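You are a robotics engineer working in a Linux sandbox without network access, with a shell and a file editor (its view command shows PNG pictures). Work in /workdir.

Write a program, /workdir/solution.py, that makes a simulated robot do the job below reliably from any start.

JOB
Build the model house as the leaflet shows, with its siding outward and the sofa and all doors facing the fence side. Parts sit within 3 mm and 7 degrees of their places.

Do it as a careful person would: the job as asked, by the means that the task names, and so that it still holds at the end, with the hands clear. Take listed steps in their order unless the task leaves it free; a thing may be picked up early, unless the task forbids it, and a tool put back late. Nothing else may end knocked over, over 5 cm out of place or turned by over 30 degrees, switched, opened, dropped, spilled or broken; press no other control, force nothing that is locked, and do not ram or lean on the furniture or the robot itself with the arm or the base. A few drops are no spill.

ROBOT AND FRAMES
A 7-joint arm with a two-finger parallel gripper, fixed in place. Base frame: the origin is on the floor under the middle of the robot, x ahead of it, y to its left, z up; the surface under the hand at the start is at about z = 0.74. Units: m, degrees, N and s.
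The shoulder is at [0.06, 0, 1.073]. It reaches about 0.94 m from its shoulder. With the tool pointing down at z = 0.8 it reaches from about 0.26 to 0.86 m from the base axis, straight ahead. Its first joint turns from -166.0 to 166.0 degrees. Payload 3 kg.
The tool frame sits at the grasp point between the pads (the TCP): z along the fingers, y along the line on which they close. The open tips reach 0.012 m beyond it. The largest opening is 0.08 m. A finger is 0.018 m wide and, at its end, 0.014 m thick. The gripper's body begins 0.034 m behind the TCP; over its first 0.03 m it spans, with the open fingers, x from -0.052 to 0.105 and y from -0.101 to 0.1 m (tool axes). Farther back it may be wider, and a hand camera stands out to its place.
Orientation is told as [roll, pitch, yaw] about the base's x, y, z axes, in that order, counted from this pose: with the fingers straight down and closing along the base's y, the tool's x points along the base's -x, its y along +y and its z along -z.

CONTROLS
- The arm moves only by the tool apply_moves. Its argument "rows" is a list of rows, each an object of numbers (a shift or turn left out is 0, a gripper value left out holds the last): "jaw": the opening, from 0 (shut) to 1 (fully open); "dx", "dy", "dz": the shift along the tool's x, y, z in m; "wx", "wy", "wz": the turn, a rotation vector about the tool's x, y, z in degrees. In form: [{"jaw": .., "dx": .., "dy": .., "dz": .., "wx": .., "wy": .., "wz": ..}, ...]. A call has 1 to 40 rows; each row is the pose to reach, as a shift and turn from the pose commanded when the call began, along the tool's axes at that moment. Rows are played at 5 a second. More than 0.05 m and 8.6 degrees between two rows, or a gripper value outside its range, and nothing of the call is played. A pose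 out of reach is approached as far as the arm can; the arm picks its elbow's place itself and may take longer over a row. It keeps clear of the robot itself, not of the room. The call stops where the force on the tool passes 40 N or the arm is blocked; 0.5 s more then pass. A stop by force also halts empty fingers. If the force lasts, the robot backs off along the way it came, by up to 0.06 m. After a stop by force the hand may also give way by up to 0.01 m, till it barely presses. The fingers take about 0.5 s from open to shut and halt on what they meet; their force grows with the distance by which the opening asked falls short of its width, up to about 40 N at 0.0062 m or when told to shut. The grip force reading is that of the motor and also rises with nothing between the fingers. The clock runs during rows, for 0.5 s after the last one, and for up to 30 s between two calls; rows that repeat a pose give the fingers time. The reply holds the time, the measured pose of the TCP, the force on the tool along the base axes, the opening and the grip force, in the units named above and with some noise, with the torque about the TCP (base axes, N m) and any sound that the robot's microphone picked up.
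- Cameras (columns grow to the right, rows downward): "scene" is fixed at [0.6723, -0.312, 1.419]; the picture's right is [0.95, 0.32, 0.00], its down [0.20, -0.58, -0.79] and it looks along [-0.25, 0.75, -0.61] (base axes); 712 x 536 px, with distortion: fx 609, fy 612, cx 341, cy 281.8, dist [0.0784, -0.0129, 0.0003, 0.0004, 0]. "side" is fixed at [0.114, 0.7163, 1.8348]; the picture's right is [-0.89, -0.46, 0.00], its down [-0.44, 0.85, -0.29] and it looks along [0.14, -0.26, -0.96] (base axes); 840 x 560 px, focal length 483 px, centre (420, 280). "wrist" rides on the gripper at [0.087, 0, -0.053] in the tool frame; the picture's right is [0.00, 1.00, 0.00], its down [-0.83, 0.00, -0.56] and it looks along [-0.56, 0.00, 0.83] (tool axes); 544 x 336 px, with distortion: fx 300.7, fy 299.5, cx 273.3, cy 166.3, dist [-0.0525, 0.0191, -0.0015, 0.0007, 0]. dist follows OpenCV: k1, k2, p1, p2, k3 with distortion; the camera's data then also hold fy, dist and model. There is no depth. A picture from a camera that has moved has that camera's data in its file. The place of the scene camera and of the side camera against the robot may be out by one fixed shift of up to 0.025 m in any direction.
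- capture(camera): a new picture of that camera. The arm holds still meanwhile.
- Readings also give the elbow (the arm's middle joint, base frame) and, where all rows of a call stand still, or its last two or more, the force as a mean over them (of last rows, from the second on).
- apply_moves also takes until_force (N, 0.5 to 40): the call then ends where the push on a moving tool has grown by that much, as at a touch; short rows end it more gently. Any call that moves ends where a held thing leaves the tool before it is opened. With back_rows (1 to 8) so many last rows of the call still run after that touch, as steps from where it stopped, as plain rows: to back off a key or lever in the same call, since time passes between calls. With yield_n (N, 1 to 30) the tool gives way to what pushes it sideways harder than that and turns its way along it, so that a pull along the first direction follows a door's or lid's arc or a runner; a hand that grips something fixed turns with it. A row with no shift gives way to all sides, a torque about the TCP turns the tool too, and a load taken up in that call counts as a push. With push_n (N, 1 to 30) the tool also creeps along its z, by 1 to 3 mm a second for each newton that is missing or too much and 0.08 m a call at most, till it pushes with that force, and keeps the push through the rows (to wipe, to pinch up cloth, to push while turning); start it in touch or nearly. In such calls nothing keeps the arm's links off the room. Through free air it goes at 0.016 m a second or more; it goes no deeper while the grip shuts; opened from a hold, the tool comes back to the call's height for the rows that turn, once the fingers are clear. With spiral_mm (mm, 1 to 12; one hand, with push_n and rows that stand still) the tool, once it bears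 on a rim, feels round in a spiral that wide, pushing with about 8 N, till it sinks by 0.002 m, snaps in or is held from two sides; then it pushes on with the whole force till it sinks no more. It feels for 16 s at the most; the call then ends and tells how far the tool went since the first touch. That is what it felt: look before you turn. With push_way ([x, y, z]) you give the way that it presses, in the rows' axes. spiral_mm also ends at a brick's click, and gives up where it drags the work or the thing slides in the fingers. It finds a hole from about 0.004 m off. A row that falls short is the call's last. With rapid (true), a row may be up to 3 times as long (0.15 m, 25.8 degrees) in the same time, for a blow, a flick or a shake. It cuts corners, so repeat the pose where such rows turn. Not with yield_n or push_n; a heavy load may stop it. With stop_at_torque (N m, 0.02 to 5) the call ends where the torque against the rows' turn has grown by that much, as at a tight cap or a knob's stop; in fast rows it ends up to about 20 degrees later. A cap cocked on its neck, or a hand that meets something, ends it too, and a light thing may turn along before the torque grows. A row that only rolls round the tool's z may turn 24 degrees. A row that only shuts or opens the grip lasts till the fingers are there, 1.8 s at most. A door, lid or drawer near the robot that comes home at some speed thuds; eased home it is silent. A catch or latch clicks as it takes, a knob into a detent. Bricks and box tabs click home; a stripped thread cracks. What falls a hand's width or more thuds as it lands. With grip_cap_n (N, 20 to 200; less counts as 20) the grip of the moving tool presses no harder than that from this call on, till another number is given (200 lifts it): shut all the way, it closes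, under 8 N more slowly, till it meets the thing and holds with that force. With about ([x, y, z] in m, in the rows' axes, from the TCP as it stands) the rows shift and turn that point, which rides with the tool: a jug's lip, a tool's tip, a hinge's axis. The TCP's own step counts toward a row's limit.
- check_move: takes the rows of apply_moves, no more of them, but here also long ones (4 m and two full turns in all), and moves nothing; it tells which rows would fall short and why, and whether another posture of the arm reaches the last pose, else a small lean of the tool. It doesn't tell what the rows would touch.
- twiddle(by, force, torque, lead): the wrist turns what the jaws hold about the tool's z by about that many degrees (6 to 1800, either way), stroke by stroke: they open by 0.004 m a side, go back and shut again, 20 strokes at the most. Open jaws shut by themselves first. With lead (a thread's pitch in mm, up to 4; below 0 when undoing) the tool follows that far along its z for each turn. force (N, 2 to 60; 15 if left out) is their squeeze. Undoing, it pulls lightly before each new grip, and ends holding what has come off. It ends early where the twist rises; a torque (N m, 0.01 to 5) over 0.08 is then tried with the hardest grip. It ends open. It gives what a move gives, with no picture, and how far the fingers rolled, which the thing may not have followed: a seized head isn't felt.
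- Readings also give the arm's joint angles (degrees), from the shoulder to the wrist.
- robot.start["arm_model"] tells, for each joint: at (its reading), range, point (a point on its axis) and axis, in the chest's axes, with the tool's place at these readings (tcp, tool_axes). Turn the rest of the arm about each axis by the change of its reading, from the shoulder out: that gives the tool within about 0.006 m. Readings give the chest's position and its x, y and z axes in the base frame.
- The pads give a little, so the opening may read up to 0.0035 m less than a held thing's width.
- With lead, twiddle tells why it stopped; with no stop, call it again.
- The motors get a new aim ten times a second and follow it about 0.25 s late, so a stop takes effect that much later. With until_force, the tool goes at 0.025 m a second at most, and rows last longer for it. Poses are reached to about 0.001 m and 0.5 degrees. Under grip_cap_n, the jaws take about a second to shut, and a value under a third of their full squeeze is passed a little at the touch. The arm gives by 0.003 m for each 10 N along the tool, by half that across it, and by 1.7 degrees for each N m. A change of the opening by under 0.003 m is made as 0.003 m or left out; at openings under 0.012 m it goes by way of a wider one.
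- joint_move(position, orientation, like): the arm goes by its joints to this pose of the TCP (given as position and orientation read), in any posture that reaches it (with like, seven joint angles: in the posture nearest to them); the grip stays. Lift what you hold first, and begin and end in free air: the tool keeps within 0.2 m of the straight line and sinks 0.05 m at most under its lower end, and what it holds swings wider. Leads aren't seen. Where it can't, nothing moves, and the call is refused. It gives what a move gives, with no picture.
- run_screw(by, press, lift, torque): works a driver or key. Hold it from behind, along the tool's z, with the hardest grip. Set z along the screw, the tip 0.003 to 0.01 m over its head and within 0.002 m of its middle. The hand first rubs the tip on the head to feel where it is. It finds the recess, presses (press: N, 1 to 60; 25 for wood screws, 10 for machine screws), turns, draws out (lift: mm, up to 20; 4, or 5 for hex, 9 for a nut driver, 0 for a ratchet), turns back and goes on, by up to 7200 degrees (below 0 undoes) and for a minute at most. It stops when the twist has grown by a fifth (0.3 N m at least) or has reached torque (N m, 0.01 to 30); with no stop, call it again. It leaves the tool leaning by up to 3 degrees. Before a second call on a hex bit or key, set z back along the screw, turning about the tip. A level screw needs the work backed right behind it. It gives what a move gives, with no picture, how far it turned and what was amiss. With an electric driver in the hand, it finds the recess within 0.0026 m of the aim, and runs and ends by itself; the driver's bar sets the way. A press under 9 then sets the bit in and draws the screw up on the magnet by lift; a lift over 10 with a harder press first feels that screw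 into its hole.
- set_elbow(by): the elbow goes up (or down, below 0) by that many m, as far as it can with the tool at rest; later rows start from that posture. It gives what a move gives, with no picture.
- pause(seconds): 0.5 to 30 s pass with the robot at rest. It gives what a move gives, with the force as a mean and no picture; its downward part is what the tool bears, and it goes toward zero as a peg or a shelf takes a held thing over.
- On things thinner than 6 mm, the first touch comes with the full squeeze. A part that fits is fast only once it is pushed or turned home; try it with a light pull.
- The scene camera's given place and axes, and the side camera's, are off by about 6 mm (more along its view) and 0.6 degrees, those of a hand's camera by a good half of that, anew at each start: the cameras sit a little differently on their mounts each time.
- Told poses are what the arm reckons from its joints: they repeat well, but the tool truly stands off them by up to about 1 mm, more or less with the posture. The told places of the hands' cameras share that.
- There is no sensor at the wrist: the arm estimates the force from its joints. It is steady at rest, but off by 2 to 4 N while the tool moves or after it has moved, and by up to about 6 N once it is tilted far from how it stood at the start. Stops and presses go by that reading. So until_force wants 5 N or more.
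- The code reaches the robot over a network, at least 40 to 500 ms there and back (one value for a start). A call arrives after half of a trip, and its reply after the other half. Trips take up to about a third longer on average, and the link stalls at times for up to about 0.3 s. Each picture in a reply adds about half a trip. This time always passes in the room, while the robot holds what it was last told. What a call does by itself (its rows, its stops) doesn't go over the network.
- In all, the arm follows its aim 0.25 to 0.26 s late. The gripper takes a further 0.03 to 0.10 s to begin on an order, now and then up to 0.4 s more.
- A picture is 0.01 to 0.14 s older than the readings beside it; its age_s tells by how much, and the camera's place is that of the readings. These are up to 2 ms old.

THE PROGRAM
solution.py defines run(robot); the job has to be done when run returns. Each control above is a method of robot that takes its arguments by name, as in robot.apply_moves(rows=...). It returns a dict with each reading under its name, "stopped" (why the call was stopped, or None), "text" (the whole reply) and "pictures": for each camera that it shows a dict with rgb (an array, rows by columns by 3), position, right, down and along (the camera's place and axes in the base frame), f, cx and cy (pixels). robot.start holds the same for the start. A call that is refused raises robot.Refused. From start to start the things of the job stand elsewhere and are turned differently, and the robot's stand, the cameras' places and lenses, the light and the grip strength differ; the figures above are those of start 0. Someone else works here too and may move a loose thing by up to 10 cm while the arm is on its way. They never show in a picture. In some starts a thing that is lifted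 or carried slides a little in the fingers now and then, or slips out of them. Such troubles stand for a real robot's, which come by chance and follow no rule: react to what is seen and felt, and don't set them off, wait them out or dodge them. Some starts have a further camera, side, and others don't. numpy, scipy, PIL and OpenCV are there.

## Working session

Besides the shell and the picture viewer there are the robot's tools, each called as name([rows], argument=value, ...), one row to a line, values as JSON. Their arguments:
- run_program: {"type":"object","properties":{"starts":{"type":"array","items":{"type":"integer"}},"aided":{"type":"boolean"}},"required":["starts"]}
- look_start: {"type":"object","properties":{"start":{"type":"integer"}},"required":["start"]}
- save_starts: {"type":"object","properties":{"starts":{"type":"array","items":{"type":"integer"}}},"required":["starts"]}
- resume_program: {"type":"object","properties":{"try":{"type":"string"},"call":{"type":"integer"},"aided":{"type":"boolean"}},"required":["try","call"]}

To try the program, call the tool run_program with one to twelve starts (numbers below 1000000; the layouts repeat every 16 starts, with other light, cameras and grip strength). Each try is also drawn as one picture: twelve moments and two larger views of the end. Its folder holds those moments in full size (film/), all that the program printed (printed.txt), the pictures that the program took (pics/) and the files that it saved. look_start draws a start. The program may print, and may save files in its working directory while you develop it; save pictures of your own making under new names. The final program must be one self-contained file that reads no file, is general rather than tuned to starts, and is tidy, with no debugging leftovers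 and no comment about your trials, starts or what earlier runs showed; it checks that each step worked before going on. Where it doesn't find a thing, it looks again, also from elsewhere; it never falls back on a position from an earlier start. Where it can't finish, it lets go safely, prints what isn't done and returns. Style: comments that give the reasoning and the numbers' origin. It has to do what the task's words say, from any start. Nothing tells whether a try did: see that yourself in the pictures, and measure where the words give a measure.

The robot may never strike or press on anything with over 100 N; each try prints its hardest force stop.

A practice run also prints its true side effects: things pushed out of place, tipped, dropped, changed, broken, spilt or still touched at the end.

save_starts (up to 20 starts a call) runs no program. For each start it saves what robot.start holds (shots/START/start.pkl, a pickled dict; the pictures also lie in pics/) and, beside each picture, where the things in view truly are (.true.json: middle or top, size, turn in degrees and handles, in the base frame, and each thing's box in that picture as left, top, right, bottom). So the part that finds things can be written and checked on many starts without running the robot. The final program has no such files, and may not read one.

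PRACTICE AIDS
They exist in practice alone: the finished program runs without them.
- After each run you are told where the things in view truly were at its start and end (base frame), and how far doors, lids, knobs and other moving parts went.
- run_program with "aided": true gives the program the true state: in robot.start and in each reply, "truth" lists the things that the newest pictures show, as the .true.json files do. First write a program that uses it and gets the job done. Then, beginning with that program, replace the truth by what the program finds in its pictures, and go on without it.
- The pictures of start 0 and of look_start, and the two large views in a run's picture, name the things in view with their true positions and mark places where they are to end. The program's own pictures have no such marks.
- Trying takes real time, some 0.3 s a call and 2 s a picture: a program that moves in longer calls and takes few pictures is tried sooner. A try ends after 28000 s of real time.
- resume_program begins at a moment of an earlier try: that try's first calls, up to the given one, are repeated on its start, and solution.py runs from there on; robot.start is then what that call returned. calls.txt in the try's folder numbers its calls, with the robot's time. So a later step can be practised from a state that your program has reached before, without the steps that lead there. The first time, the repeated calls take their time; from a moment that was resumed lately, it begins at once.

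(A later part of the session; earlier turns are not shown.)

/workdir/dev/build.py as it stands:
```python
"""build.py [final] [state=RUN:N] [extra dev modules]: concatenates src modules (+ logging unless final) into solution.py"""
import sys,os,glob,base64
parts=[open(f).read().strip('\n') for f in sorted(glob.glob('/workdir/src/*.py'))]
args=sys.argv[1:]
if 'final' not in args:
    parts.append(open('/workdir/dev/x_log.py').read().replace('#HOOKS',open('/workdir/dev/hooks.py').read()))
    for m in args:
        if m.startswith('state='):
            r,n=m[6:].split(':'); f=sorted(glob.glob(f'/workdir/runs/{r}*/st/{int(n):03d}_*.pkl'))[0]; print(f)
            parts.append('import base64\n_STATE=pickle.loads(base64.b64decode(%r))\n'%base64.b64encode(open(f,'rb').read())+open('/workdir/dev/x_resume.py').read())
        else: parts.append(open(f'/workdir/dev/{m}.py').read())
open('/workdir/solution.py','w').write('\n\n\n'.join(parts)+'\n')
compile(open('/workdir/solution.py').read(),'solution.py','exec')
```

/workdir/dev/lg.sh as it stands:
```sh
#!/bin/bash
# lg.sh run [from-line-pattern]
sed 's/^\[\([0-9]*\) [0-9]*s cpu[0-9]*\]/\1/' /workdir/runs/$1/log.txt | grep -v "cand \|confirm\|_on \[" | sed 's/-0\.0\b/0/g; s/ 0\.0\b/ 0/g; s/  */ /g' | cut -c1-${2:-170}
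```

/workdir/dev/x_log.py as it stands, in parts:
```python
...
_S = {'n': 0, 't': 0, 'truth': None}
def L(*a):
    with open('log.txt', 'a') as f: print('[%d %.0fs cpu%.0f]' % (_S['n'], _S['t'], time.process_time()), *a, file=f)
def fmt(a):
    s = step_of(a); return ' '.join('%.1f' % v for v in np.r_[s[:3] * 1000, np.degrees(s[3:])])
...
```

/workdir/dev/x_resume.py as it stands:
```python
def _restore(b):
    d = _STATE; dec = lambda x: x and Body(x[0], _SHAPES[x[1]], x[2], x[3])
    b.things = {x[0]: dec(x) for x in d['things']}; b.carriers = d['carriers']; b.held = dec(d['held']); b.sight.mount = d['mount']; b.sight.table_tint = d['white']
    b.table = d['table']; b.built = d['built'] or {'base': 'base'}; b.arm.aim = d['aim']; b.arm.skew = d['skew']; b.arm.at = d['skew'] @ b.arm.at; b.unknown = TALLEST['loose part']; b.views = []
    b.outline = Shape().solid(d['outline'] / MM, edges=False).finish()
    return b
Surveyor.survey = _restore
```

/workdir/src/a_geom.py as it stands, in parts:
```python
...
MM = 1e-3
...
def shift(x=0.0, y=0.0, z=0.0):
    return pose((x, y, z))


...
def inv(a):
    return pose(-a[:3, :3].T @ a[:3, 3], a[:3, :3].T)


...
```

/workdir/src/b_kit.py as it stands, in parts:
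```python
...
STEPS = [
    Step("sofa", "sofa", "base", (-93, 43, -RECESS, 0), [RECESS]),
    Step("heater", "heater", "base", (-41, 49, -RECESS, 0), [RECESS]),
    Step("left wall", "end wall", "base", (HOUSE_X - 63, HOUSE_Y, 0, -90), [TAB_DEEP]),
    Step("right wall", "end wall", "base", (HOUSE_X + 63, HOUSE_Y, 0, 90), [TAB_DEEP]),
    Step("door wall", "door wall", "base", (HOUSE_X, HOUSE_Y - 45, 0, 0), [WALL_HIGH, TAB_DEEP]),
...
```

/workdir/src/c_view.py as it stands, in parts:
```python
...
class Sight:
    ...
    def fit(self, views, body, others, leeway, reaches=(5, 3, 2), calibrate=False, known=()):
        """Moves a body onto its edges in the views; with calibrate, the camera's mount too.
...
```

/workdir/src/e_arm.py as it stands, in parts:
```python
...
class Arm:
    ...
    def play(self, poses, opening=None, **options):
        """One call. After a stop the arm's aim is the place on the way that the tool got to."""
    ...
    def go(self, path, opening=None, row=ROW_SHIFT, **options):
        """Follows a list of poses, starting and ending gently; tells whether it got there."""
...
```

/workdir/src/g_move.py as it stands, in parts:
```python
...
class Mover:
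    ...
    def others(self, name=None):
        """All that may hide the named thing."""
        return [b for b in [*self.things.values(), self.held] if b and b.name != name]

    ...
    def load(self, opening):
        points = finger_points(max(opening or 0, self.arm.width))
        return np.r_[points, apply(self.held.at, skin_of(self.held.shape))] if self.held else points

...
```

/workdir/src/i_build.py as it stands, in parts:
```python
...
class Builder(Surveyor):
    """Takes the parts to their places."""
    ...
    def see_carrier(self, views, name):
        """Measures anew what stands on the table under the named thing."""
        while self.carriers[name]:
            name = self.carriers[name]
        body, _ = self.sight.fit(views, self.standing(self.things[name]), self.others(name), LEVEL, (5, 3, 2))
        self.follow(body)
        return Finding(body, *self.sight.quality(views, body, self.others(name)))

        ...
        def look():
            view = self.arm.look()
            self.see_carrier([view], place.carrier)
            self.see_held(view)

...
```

```bash
cd /workdir; dev/lg.sh 012_start10 150 | grep -v "call apply"| head -120
```

```text
26 calibrated 0.4 -2.0 0.9 0 0.1 0 table 0.7395 vs truth [ 0.2 0.7 -0.6] yaw 0.4 tilt 0
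30 surveyed [('wall 1', 'door wall', 0), ('wall 2', 'end wall', 0), ('wall 3', 'end wall', 0), ('wall 4', 'window wall', 0)]
30 TAKE sofa c1.6 w44 at [ 0. 0. 19.] lean 0/0 j7 -146/9
33 see_part e0.65 p0.52 0.4 1.3 0.1 0 0 1.5 vs truth [-1. 0.8 0.2] yaw 1.2 tilt 0
34 push end-aim [1.2 0.4 0. ] F [ 0.4 -2.7 4.2]
36 taken w 43.9 off -1.3 0 0 0 0.1 0
39 see_carrier base e0.95 p0.82 -0.4 0.1 0.4 0.1 0.1 0
39 see_held e0.41 p0.45 0.1 0 -0.1 0.1 0.1 -0.1 | slid e0.65 p0.45 -0.2 0 -0.1 0 3.5 0 vs truth [ 0.9 1.4 -0.4] yaw 0.8 tilt 0
41 push end-aim [0.3 0.5 7.4] F [-0.6 -1.6 2.5]
42 see_carrier base e0.93 p0.85 -0.1 -0.1 -0.2 -0.1 0 0.1
42 see_held e0.56 p0.61 0.1 0 -0.2 0 0.1 0 | slid e0.62 p0.61 -0.7 -0.1 0.7 0 11.5 0 vs truth [ 1.8 1.1 -0.6] yaw 0.4 tilt 1
43 SPIRAL [ 0.1 2.5 -5.4] -0.7 2.4 5.4 0.1 -0.5 -1.5
46 see_carrier base e0.95 p0.86 -2.1 -0.4 0 0.1 0 0.9
46 PLACED sofa e0.77 p0.59 0.1 0.1 -0.1 -0.1 -0.2 0 vs truth [-0.2 1.8 -0.2] yaw -0.7 tilt 0
46 TAKE heater c4.1 w18 at [ 3. 0. 34.] lean 30/30 j7 -0/-14
48 see_part e0.57 p0.65 0 0.7 0 0.2 -0.1 1.9 vs truth [ 0.4 0.5 -0.3] yaw 0 tilt 0
49 push end-aim [ 0.8 0.5 -1.2] F [ 1.1 -2.4 1.5]
51 taken w 17.3 off 1.3 0 -0.6 0 0 0
53 see_carrier base e0.94 p0.91 -0.2 -0.2 0 -0.1 0 0
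53 see_held e0.59 p0.52 -0.3 0 0 0 -0.2 0 | slid e0.64 p0.53 1.1 0 -0.9 0 -0.9 0 vs truth [ 0.8 0.9 -0.6] yaw 0 tilt 0
55 push end-aim [0.3 0.2 0.9] F [-0.5 -1.2 5. ]
58 see_carrier base e0.95 p0.93 0.2 0.2 0.4 0 0 0
58 PLACED heater e0.76 p0.64 -0.4 0.2 -0.1 0.2 0.2 0.1 vs truth [-0.6 0.8 2.4] yaw 0 tilt 0
58 TAKE wall 2 c0.2 w6 at [ 0. 0. 53.] lean 1/0 j7 -56/14
60 see_carrier rack e0.86 p0.84 -2.4 2.3 -3.3 1.2 0.6 0.7
61 push end-aim [0. 0.4 0.7] F [ 0.2 -0.3 2.3]
63 taken w 6.0 off 0.4 0 0.7 0 -0.1 0
65 see_carrier base e0.95 p0.86 0.1 -0.1 -0.4 0.1 0 0
65 see_held e0.70 p0.72 0.6 -0.1 0 -0.1 0.3 0.1 | slid e0.87 p0.71 0.8 0 -2.5 -0.2 1.6 0.1 SLID vs truth [-0.1 1.2 -0.3] yaw -0.4 tilt 1
67 push end-aim [1. 0.4 2.7] F [-0.3 0.7 8.7]
70 see_carrier base e0.95 p0.81 0.1 0.2 0.1 0 0 -0.1
70 PLACED wall 2 e0.89 p0.71 -0.5 0.1 -0.1 0 0.3 -0.2 vs truth [ 0.3 1.1 -0.5] yaw 0.2 tilt 0
70 TAKE wall 3 c0.5 w6 at [ 0. 0. 57.] lean 0/0 j7 -59/-181
72 see_carrier rack e0.83 p0.84 -1.0 -0.6 -0.4 0 0 -0.1
73 push end-aim [-0. 0.4 0.5] F [1.2 1.5 1.1]
75 taken w 6.0 off 0.4 0 0.5 0 0.2 0
77 see_carrier base e0.89 p0.89 0.1 0 0.2 0.1 -0.2 0
77 see_held e0.67 p0.69 1.1 -0.1 0.2 -0.2 0.6 0.1 | slid e0.81 p0.68 0 0 -4.5 0 -2.1 -0.1 SLID vs truth [-2.7 0.7 2. ] yaw 0.1 tilt 1
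79 push end-aim [ 0.4 0.4 10.7] F [-1.4 -2.3 1.8]
80 see_carrier base e0.90 p0.83 -0.2 -0.3 0.4 0 0 0
80 see_held e0.63 p0.64 0.7 0 0 0.1 -0.1 0 | slid e0.75 p0.61 2.4 0 3.3 0 5.8 0 vs truth [-3.2 0.4 1.5] yaw 0.6 tilt 4
81 SPIRAL [ 1.2 -0.1 -4.3] 1.0 0.4 4.3 -0.3 0.3 0
82 see_carrier base e0.89 p0.81 1.7 -1.8 -0.1 0 0 -0.4
82 see_held e0.46 p0.61 0.3 0 -0.2 0.2 0 0 | slid e0.69 p0.57 2.0 -0.1 0.1 -0.4 8.8 0.2 SLID vs truth [ 0.3 1.5 -0.5] yaw -0.6 tilt 9
83 push end-aim [1. 1.8 5.7] F [ 1.3 -1.8 1.6]
84 see_carrier base e0.90 p0.84 -0.8 -0.7 -0.1 0 0 0.2
84 see_held e0.47 p0.61 0.1 0.1 -0.1 0.1 0.1 0 | slid e0.74 p0.73 -0.6 0.1 0.8 0.2 11.0 -0.2 SLID vs truth [-0.2 0.6 -1.2] yaw 0.1 tilt 9
85 SPIRAL [ 1.8 -2.1 -2.2] 1.5 2.5 2.0 0.5 -1.0 0
88 see_carrier base e0.94 p0.87 1.1 -0.3 -0.2 0 0 0
88 PLACED wall 3 e0.79 p0.63 1.0 0.8 -2.1 0.5 -1.2 0.3 vs truth [-7.9 -0.8 -6.5] yaw 0.4 tilt 9
88 TAKE wall 1 c0.3 w6 at [ 0. 0. 53.] lean 1/0 j7 -53/-83
90 see_carrier rack e0.93 p0.85 0.4 0.6 0.3 0 0 0.1
91 push end-aim [-0.5 -0.4 -3.2] F [ 0. -0.9 2.7]
93 taken w 6.0 off -0.4 0 -3.2 0 -0.5 0
95 see_carrier base e0.92 p0.80 -0.5 -0.2 0.3 0 0.1 0
95 see_held e0.44 p0.64 0.5 0 -0.2 0.1 0 -0.2 | slid e0.76 p0.68 2.3 0 -3.1 -0.1 3.1 -0.1 SLID vs truth [-0.3 1. -1. ] yaw 0.5 tilt 3
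97 push end-aim [0.1 0.1 2.4] F [ 0. -1.5 2.8]
100 see_carrier base e0.92 p0.57 0.2 0.1 0.2 -0.1 0 0
100 PLACED wall 1 e0.86 p0.71 -0.1 -0.1 0.7 0.1 0 -0.3 vs truth [-0.4 1.7 0.7] yaw -0.2 tilt 0
100 TAKE wall 4 c0.4 w6 at [ 0. 0. 57.] lean 1/0 j7 -61/96
102 see_carrier rack e0.80 p0.78 -2.0 -3.0 -2.2 0 0 -0.2
103 push end-aim [-0.2 0.2 -0.3] F [-0.4 -0.4 3.2]
105 taken w 6.0 off 0.3 0 -0.3 0 -0.2 0
108 see_carrier base e0.89 p0.59 0 -0.2 -0.9 0 0.1 -0.1
108 see_held e0.74 p0.76 1.7 0 0.5 0 0.5 -0.1 | slid e0.83 p0.76 1.6 0 -3.6 0 2.1 -0.1 vs truth [ 0.4 -1.5 -3.2] yaw 0.4 tilt 2
110 push end-aim [ 1.3 0.1 21.6] F [ 0. -2.4 4.3]
111 see_carrier base e0.79 p0.21 -0.3 0.2 0.6 0.1 0 0.3
111 see_held e0.10 p0.64 0 0.1 0 0.1 0 0.2 | slid e0.55 p0.64 1.1 -0.1 -11.6 -0.1 19.1 -0.1 SLID vs truth [ 0.9 -3.7 3.4] yaw 0.1 tilt 32
112 push end-aim [ 0.4 -1.2 19.2] F [-0.5 -1.5 0.9]
113 see_carrier base e0.87 p0.50 0 -0.2 -0.6 -0.1 -0.1 -0.2
113 see_held e0.50 p0.56 0 0 0 0 0 0 | slid e0.44 p0.58 -2.2 0 -3.8 0 -8.5 0 vs truth [ 1.2 -4.8 3.5] yaw 0.5 tilt 20
114 SPIRAL [ 3.2 2.3 -8.8] 4.2 3.6 7.9 -0.1 0.2 1.6
115 see_carrier base e0.80 p0.50 0 3.3 0 0 0 -1.5
115 see_held e0.23 p0.66 -0.4 0 0.2 0 0.2 0 | slid e0.33 p0.66 2.5 0 8.6 0 7.1 0 SLID vs truth [-0.6 2.5 -4.5] yaw 0.1 tilt 6
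118 see_carrier base e0.74 p0.36 5.9 0.1 -0.4 0 0.1 0.1
118 PLACED wall 4 e0.76 p0.87 -0.1 0.1 0.4 0.3 -0.3 -0.6 vs truth [ 1.8 -7.5 -4.4] yaw -0.9 tilt 6
118 TAKE garage c0.9 w66 at [ 0. 0. 42.] lean 0/0 j7 47/-97
120 see_part e0.71 p0.83 -0.1 0.3 0.1 -0.1 0.1 -0.1 vs truth [ 0.9 0.7 -0.3] yaw -0.1 tilt 0
121 push end-aim [1. 0.2 0.2] F [ 0.1 -0.7 1.4]
123 taken w 65.5 off 0 0 0.2 0 -0.1 0
126 see_carrier base e0.88 p0.89 0 0.1 0.9 0 -0.1 0
126 see_held e0.64 p0.59 0.1 0.1 -0.3 -0.1 0.1 0.1 | slid e0.64 p0.59 0.2 0 -0.4 -0.1 0 0.2 vs truth [0.8 1.1 0.3] yaw 0.4 tilt 1
128 push end-aim [0.5 0.3 2.8] F [-1.1 -1.5 2.1]
131 see_carrier base e0.87 p0.84 -0.1 0.1 0 -0.1 0 0
131 PLACED garage e0.93 p0.60 -0.1 0.6 0 0.2 0.1 -0.1 vs truth [0.6 1. 0. ] yaw -0.4 tilt 0
131 TAKE attic floor c0.6 w50 at [ 0. 0. 24.] lean 0/0 j7 -41/7
133 see_part e0.62 p0.87 0.1 -0.1 0 0.2 0 -0.1 vs truth [ 0.8 0.3 -0. ] yaw -0.3 tilt 0
134 push end-aim [ 1.3 -0.4 -0.4] F [ 0.8 -2.4 2.6]
136 taken w 49.6 off 1.1 0 -0.4 0 0.2 0
138 see_carrier base e0.86 p0.79 0.1 -0.1 -0.3 0.1 0 -0.1
138 see_held e0.71 p0.85 -0.8 0 0.2 0.1 0.2 -0.1 | slid e0.72 p0.85 -0.9 0 0.2 0.1 0.2 -0.1 vs truth [-0.2 1.5 0.2] yaw 0.7 tilt 0
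140 push end-aim [ 1.3 0.6 10.8] F [ 0.6 -1.9 2.7]
141 see_carrier base e0.81 p0.72 -0.2 -0.2 0.2 0 0 0.1
141 see_held e0.39 p0.88 -0.5 -0.2 -0.3 0.2 -1.0 0.6 | slid e0.56 p0.88 0.2 -0.1 -1.8 0.4 -5.0 0.3 SLID vs truth [0.1 1.2 1.3] yaw 1.0 tilt 7
142 push end-aim [ 0.9 0.6 14. ] F [ 0.9 -1.3 2.6]
143 see_carrier base e0.85 p0.86 -0.1 -0.2 0 0 0 0
143 see_held e0.65 p0.88 -0.4 0 0.8 0.3 -0.9 0.4 | slid e0.53 p0.88 3.2 0.1 -0.3 0 -4.2 -0.2 vs truth [-0.3 0.4 0.9] yaw 0.5 tilt 3
144 SPIRAL [ 0.7 -3.3 -5.5] -0.4 -3.4 5.5 4.0 -4.8 3.7
145 see_carrier base e0.81 p0.81 0 0 -0.1 0 0 0
145 see_held e0.37 p0.88 0.4 0.2 0.2 -0.6 -0.8 -0.2 | slid e0.64 p0.91 0.4 -0.1 0.6 -0.8 -7.3 0.2 SLID vs truth [-0. 0.8 -0.2] yaw 0.7 tilt 13
146 push end-aim [ 1.1 -0.8 13. ] F [ 0.6 -1.8 4.1]
147 see_carrier base e0.88 p0.88 0.2 0.2 -0.1 -0.1 0 0.1
147 see_held e0.65 p0.87 -0.3 0 0.1 0 0.3 0 | slid e0.66 p0.87 -0.3 0 0.1 0 0.3 0.1 vs truth [ 0.1 1. -0.1] yaw 0.6 tilt 2
148 SPIRAL [ 3.3 -2.2 -5.5] -3.7 -2.7 5.0 4.5 1.3 3.7
149 see_carrier base e0.90 p0.87 0.1 0.1 0 0 0 -0.1
149 see_held e0.53 p0.89 0 0.1 -0.3 0.2 1.6 -0.3 | slid e0.69 p0.90 -0.5 0.1 -0.3 0.2 3.8 -0.3 SLID vs truth [ 0.3 1.1 -0.3] yaw 0.2 tilt 7
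149 END
```

```bash
cd /workdir; grep -n "^69 \|^45 " runs/012_start4/calls.log | cut -c1-700; python - <<'E'
import pickle
d=pickle.load(open('/workdir/runs/012_start4/st/067_held.pkl','rb'))
for t in d['truth'][:3]: print(t)
E
sed -n 60,72p runs/012_start4/calls.txt | cut -c1-150
```

```text
25:45 apply_moves {'push_n': 10, 'spiral_mm': 4.0, 'push_way': [0.002673373653188569, -0.0001732889166422536, 0.9999964115156922]} 3 [0.3339, 0.5827, 0.7733] [0.1, -0.6, 45.8] [-2.5, 0.2, 3.7] 0.044 [65.6, 41.9, -0.8, 104.5, 0.7, 33.1, 18.6] stopped in row 3: it sank and bears again, or is held from two sides; the commanded pose is now the measured one
43:69 apply_moves {'until_force': 10} 9 [0.2952, 0.6076, 0.8155] [-0.1, -0.1, 45.8] [-3.0, 0.3, 6.1] 0.0059 [70.4, 38.1, -1.7, 103.3, 1.5, 38.6, 22.2] None
{'name': 'garden base', 'centre': [0.369, 0.486, 0.75], 'size': [0.33, 0.21, 0.02], 'yaw': -44.0, 'tilt': 0, 'foot_top_z': [0.74, 0.76]}
{'name': 'end wall', 'centre': [0.294, 0.608, 0.834], 'size': [0.096, 0.006, 0.078], 'yaw': -134.0, 'tilt': 1, 'foot_top_z': [0.795, 0.873]}
{'name': 'end wall', 'centre': [0.075, 0.674, 0.789], 'size': [0.096, 0.006, 0.078], 'yaw': -27.0, 'tilt': 0, 'foot_top_z': [0.75, 0.827]}
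60 147.0 s capture
61 151.3 s apply_moves
62 151.3 s capture
63 155.0 s apply_moves
64 156.0 s apply_moves
65 157.6 s apply_moves
66 161.8 s apply_moves
67 161.8 s capture
68 164.2 s apply_moves
69 166.5 s apply_moves
70 168.3 s apply_moves
71 169.9 s apply_moves
72 170.0 s capture
```

```bash
cd /workdir; cat > dev/x_exp2.py <<'E'
def _run(robot):
    b = _restore(Builder(robot)); A = b.arm
    G = b.things['base'].at @ STEPS[2].place
    like = np.eye(4)
    def T(x, y, h): return G @ shift(x * MM, y * MM, h * MM) @ inv(b.held.at)
    def rel(): return fmt(inv(G) @ A.at @ b.held.at)
    def seeheld():
        v = A.look(); c = b.see_carrier([v], 'base'); h, sp = b.sight.fit([v], b.held, b.others(b.held.name), (1, 0.15, 0.5, 0.3, 1.5, 0.3), (4, 2))
        L('   held', fmt(inv(G) @ A.at @ h.at), 'sp', np.round(sp, 2), 'base', fmt(inv(G) @ b.things['base'].at @ STEPS[2].place), [t['tilt'] for t in _S['truth'] if t['name'] == 'end wall'])
    def trial(x, y):
        A.go([T(x, y, 20)]); A.go([T(x, y, 10.5)], row=0.004); pre = rel(); f0 = A.force
        ok = A.go([T(x, y, 4)], row=0.001, until_force=5)
        L('T', x, y, 'pre', pre, '| end', rel(), 'ok' if ok else 'STOP', 'dF', np.round(A.force - f0, 1), '' if ok else 'aim-at ' + fmt(inv(A.at) @ A.aim))
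        return ok
    A.go([T(0, 0, 20)]); seeheld()
    for y in (0, 0.6, 1.2, 1.8, -0.6, -1.2, -1.8): trial(0, y)
    L(A.stopped); seeheld()
    for x in (0, 0.6, 1.2, 1.8, -0.6, -1.2, -1.8, 2.5):
        if not trial(x, 0): seeheld()
    A.go([T(3, 0, 20)]); A.go([T(3, 0, 10)], row=0.004); f0 = A.force
    for h in np.arange(9, 2, -0.75):
        A.play([T(3, 0, h)] * 3); L('P', h, rel(), np.round(A.force - f0, 1))
    seeheld()
    A.go([T(3, 0, 20)]); seeheld()
E
python dev/build.py state=012_start4:67 x_exp2
```

```text
/workdir/runs/012_start4/st/067_held.pkl
```

resume_program(try="012_start4", call=66, aided=true)

```text
start 4: the program ran to its end; ended at 248 s after 66 calls; force stops 0; side effects: house side1 is still touched; picture: runs/013_start4/film.png
truly, at the start (base frame, m): garden base middle [0.369, 0.486, 0.75], turned -44.0 degrees; end wall middle [0.055, 0.634, 0.789], turned -27.0 degrees; end wall middle [0.075, 0.674, 0.789], turned -27.0 degrees; window wall middle [0.096, 0.714, 0.785], turned -27.0 degrees; door wall middle [0.034, 0.594, 0.785], turned -27.0 degrees; fence panel middle [0.087, 0.795, 0.768], turned -27.0 degrees; fence panel middle [0.167, 0.754, 0.768], turned -27.0 degrees; model sofa middle [0.112, 0.46, 0.753], turned -50.0 degrees; model water heater middle [0.422, 0.088, 0.763], turned -48.0 degrees; attic floor middle [0.608, 0.306, 0.753], turned -34.0 degrees; house roof middle [0.496, 0.221, 0.768], turned -46.0 degrees; chimney middle [0.384, 0.273, 0.761], turned 85.0 degrees; model garage middle [0.612, 0.035, 0.762], turned -11.0 degrees; garage roof middle [0.386, 0.188, 0.748], turned 47.0 degrees; model pool middle [0.276, 0.328, 0.75], turned -35.0 degrees; model doghouse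 middle [0.591, 0.14, 0.755], turned -119.0 degrees
truly, at the end (base frame, m): garden base middle [0.368, 0.485, 0.75], turned -44.0 degrees; end wall middle [0.292, 0.604, 0.811], turned -134.0 degrees; end wall middle [0.075, 0.674, 0.789], turned -27.0 degrees; window wall middle [0.096, 0.714, 0.785], turned -27.0 degrees; door wall middle [0.034, 0.594, 0.785], turned -27.0 degrees; fence panel middle [0.087, 0.795, 0.768], turned -27.0 degrees; fence panel middle [0.167, 0.754, 0.768], turned -27.0 degrees; model sofa middle [0.331, 0.581, 0.768], turned -44.0 degrees; model water heater middle [0.373, 0.548, 0.776], turned 32.0 degrees; attic floor middle [0.608, 0.306, 0.753], turned -34.0 degrees; house roof middle [0.496, 0.221, 0.768], turned -46.0 degrees; chimney middle [0.384, 0.273, 0.761], turned 85.0 degrees; model garage middle [0.612, 0.035, 0.762], turned -11.0 degrees; garage roof middle [0.386, 0.188, 0.748], turned 47.0 degrees; model pool middle [0.276, 0.328, 0.75], turned -35.0 degrees; model doghouse middle [0.591, 0.14, 0.755], turned -119.0 degrees
```

```bash
cd /workdir; dev/lg.sh 013_start4 260 | grep -v "call apply\|see_carrier"
```

```text
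2 held -0.3 -0.5 20.0 0 -0.6 0 sp [0.23 0.12 0.45 0.15 0.21 0.15] base -0.2 -0.4 0.3 0 0 0 [1, 0]
5 T 0 0 pre -0.1 -0.2 10.0 0.1 -0.2 0 | end -1.0 -0.1 3.7 0 0.1 0 ok dF [1.9 2.5 1. ] 
8 T 0 0.6 pre 0 0.4 9.8 0.1 -0.2 0 | end -0.7 0.2 4.1 0 0 0 ok dF [0.5 2.2 0.5] 
11 T 0 1.2 pre -0.2 1.2 9.7 0.1 -0.2 0 | end -0.3 0.2 3.0 0 -0.2 0 ok dF [0.6 0.7 0.1] 
14 T 0 1.8 pre 0.1 2.2 10.4 0.1 -0.2 0 | end 0 1.9 7.7 0.1 -0.2 0 STOP dF [-0.7 -0.2 0.2] aim-at 0.2 -0.1 0 -0.1 -0.2 0
17 T 0 -0.6 pre 0.4 -0.8 10.4 0.1 -0.2 0 | end 0.1 -0.5 4.2 0.1 -0.2 0 ok dF [ 0.8 0.4 -0.7] 
20 T 0 -1.2 pre 0 -1.7 10.5 0.1 -0.2 0 | end 0.1 -1.1 4.0 0.1 -0.2 0 ok dF [ 0.1 -0.4 0.4] 
23 T 0 -1.8 pre 0.2 -2.3 10.3 0.1 -0.2 0 | end 0 -2.5 7.6 0.1 -0.2 0 STOP dF [-0.7 -0.4 -0.1] aim-at 0.2 -0.8 0 -0.1 -0.2 0
23 stopped in row 8: the force on the tool changed by as much as was asked; the commanded pose now lies on the row's line, as far along as the tool got
24 held 0.3 -2.4 7.8 0.1 -0.3 0 sp [0.23 0.12 0.45 0.15 0.21 0.15] base 0.6 -0.2 0.2 0 0.1 0.2 [0, 0]
27 T 0 0 pre -0.1 -0.3 10.9 0.1 -0.2 0 | end 0.1 -0.4 4.1 0.1 -0.2 0 ok dF [ 0.5 -0.9 0.8] 
30 T 0.6 0 pre 1.0 -0.4 10.3 0.1 -0.2 0 | end 0.2 0.1 4.2 0.1 0.1 0 ok dF [2.1 1.7 1.1] 
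33 T 1.2 0 pre 1.7 -0.6 10.7 0.1 -0.2 0 | end 0.8 0 3.9 0.1 0.1 0 ok dF [0.2 2.1 0.9] 
36 T 1.8 0 pre 2.4 0.2 10.6 0.1 -0.2 0 | end 1.9 0.1 4.7 0 -0.1 0.1 ok dF [0.2 1.2 0.5] 
39 T -0.6 0 pre 0 -0.2 10.2 0.1 -0.2 0 | end 0.4 -0.5 6.4 0.1 -0.2 0 STOP dF [-0.5 -0.3 0.6] aim-at -0.9 -0.7 0 -0.1 -0.2 0
40 held 0.5 -0.5 6.6 0.1 -0.4 0 sp [0.23 0.12 0.45 0.15 0.2 0.15] base 1.9 -0.2 0.3 0 0 0.4 [0, 0]
43 T -1.2 0 pre -0.9 0.1 9.5 0.1 -0.2 0 | end -1.3 -0.1 7.1 0 0.1 0 STOP dF [-0.3 0.4 0.5] aim-at 0 -0.1 0 0 0.1 0
44 held -1.1 -0.1 7.4 0 -0.1 0 sp [0.23 0.12 0.45 0.15 0.2 0.15] base 1.9 -0.1 0.3 0 0 0.4 [0, 0]
47 T -1.8 0 pre -1.3 -0.3 10.8 0 0.1 0 | end -1.6 0 7.4 0 0.1 0 STOP dF [-0.8 -0.6 0.6] aim-at -0.3 -0.1 0 0 0.1 0
48 held -1.5 -0.2 7.6 0 -0.1 0 sp [0.23 0.12 0.45 0.15 0.2 0.15] base 2.0 -0.2 0.3 0 0.1 0.4 [0, 0]
51 T 2.5 0 pre 3.1 0.2 10.9 0 0.1 0 | end 2.4 -0.1 6.3 0 0.2 0 ok dF [0.9 2.8 3.4] 
54 P 9.0 3.6 -0.2 8.8 0 0.1 0 [0.3 0.4 0. ]
55 P 8.25 3.6 -0.2 8.8 0 0.1 0 [0.3 0.4 0.1]
56 P 7.5 3.6 -0.2 7.6 0 0.1 0 [0.7 0.3 0.5]
57 P 6.75 3.5 -0.2 7.6 0 0 0 [0.6 0.5 2.7]
58 P 6.0 3.5 -0.2 7.5 0 0 0 [0.5 0.9 2.8]
59 P 5.25 3.4 -0.2 7.4 0 -0.1 0 [1. 0.1 4.9]
60 P 4.5 3.3 -0.3 7.3 0 -0.2 0 [ 0.4 -0.2 6.6]
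61 P 3.75 3.2 -0.2 7.2 0 -0.2 0 [0.6 0.1 6.3]
62 P 3.0 3.1 -0.2 7.2 -0.1 -0.1 0 [0.8 1.1 8. ]
63 P 2.25 2.6 -0.3 6.9 -0.1 -0.1 0 [0.9 1.3 9.2]
64 held 3.3 -0.2 7.2 -0.1 -0.6 0 sp [0.23 0.12 0.45 0.15 0.21 0.15] base 2.0 -0.1 0.4 0 0 0.4 [1, 0]
66 held 4.3 0.4 19.4 0.1 -0.6 0 sp [0.23 0.12 0.45 0.15 0.21 0.15] base 1.8 -0.1 0.3 0 0 0.4 [1, 0]
66 END
```

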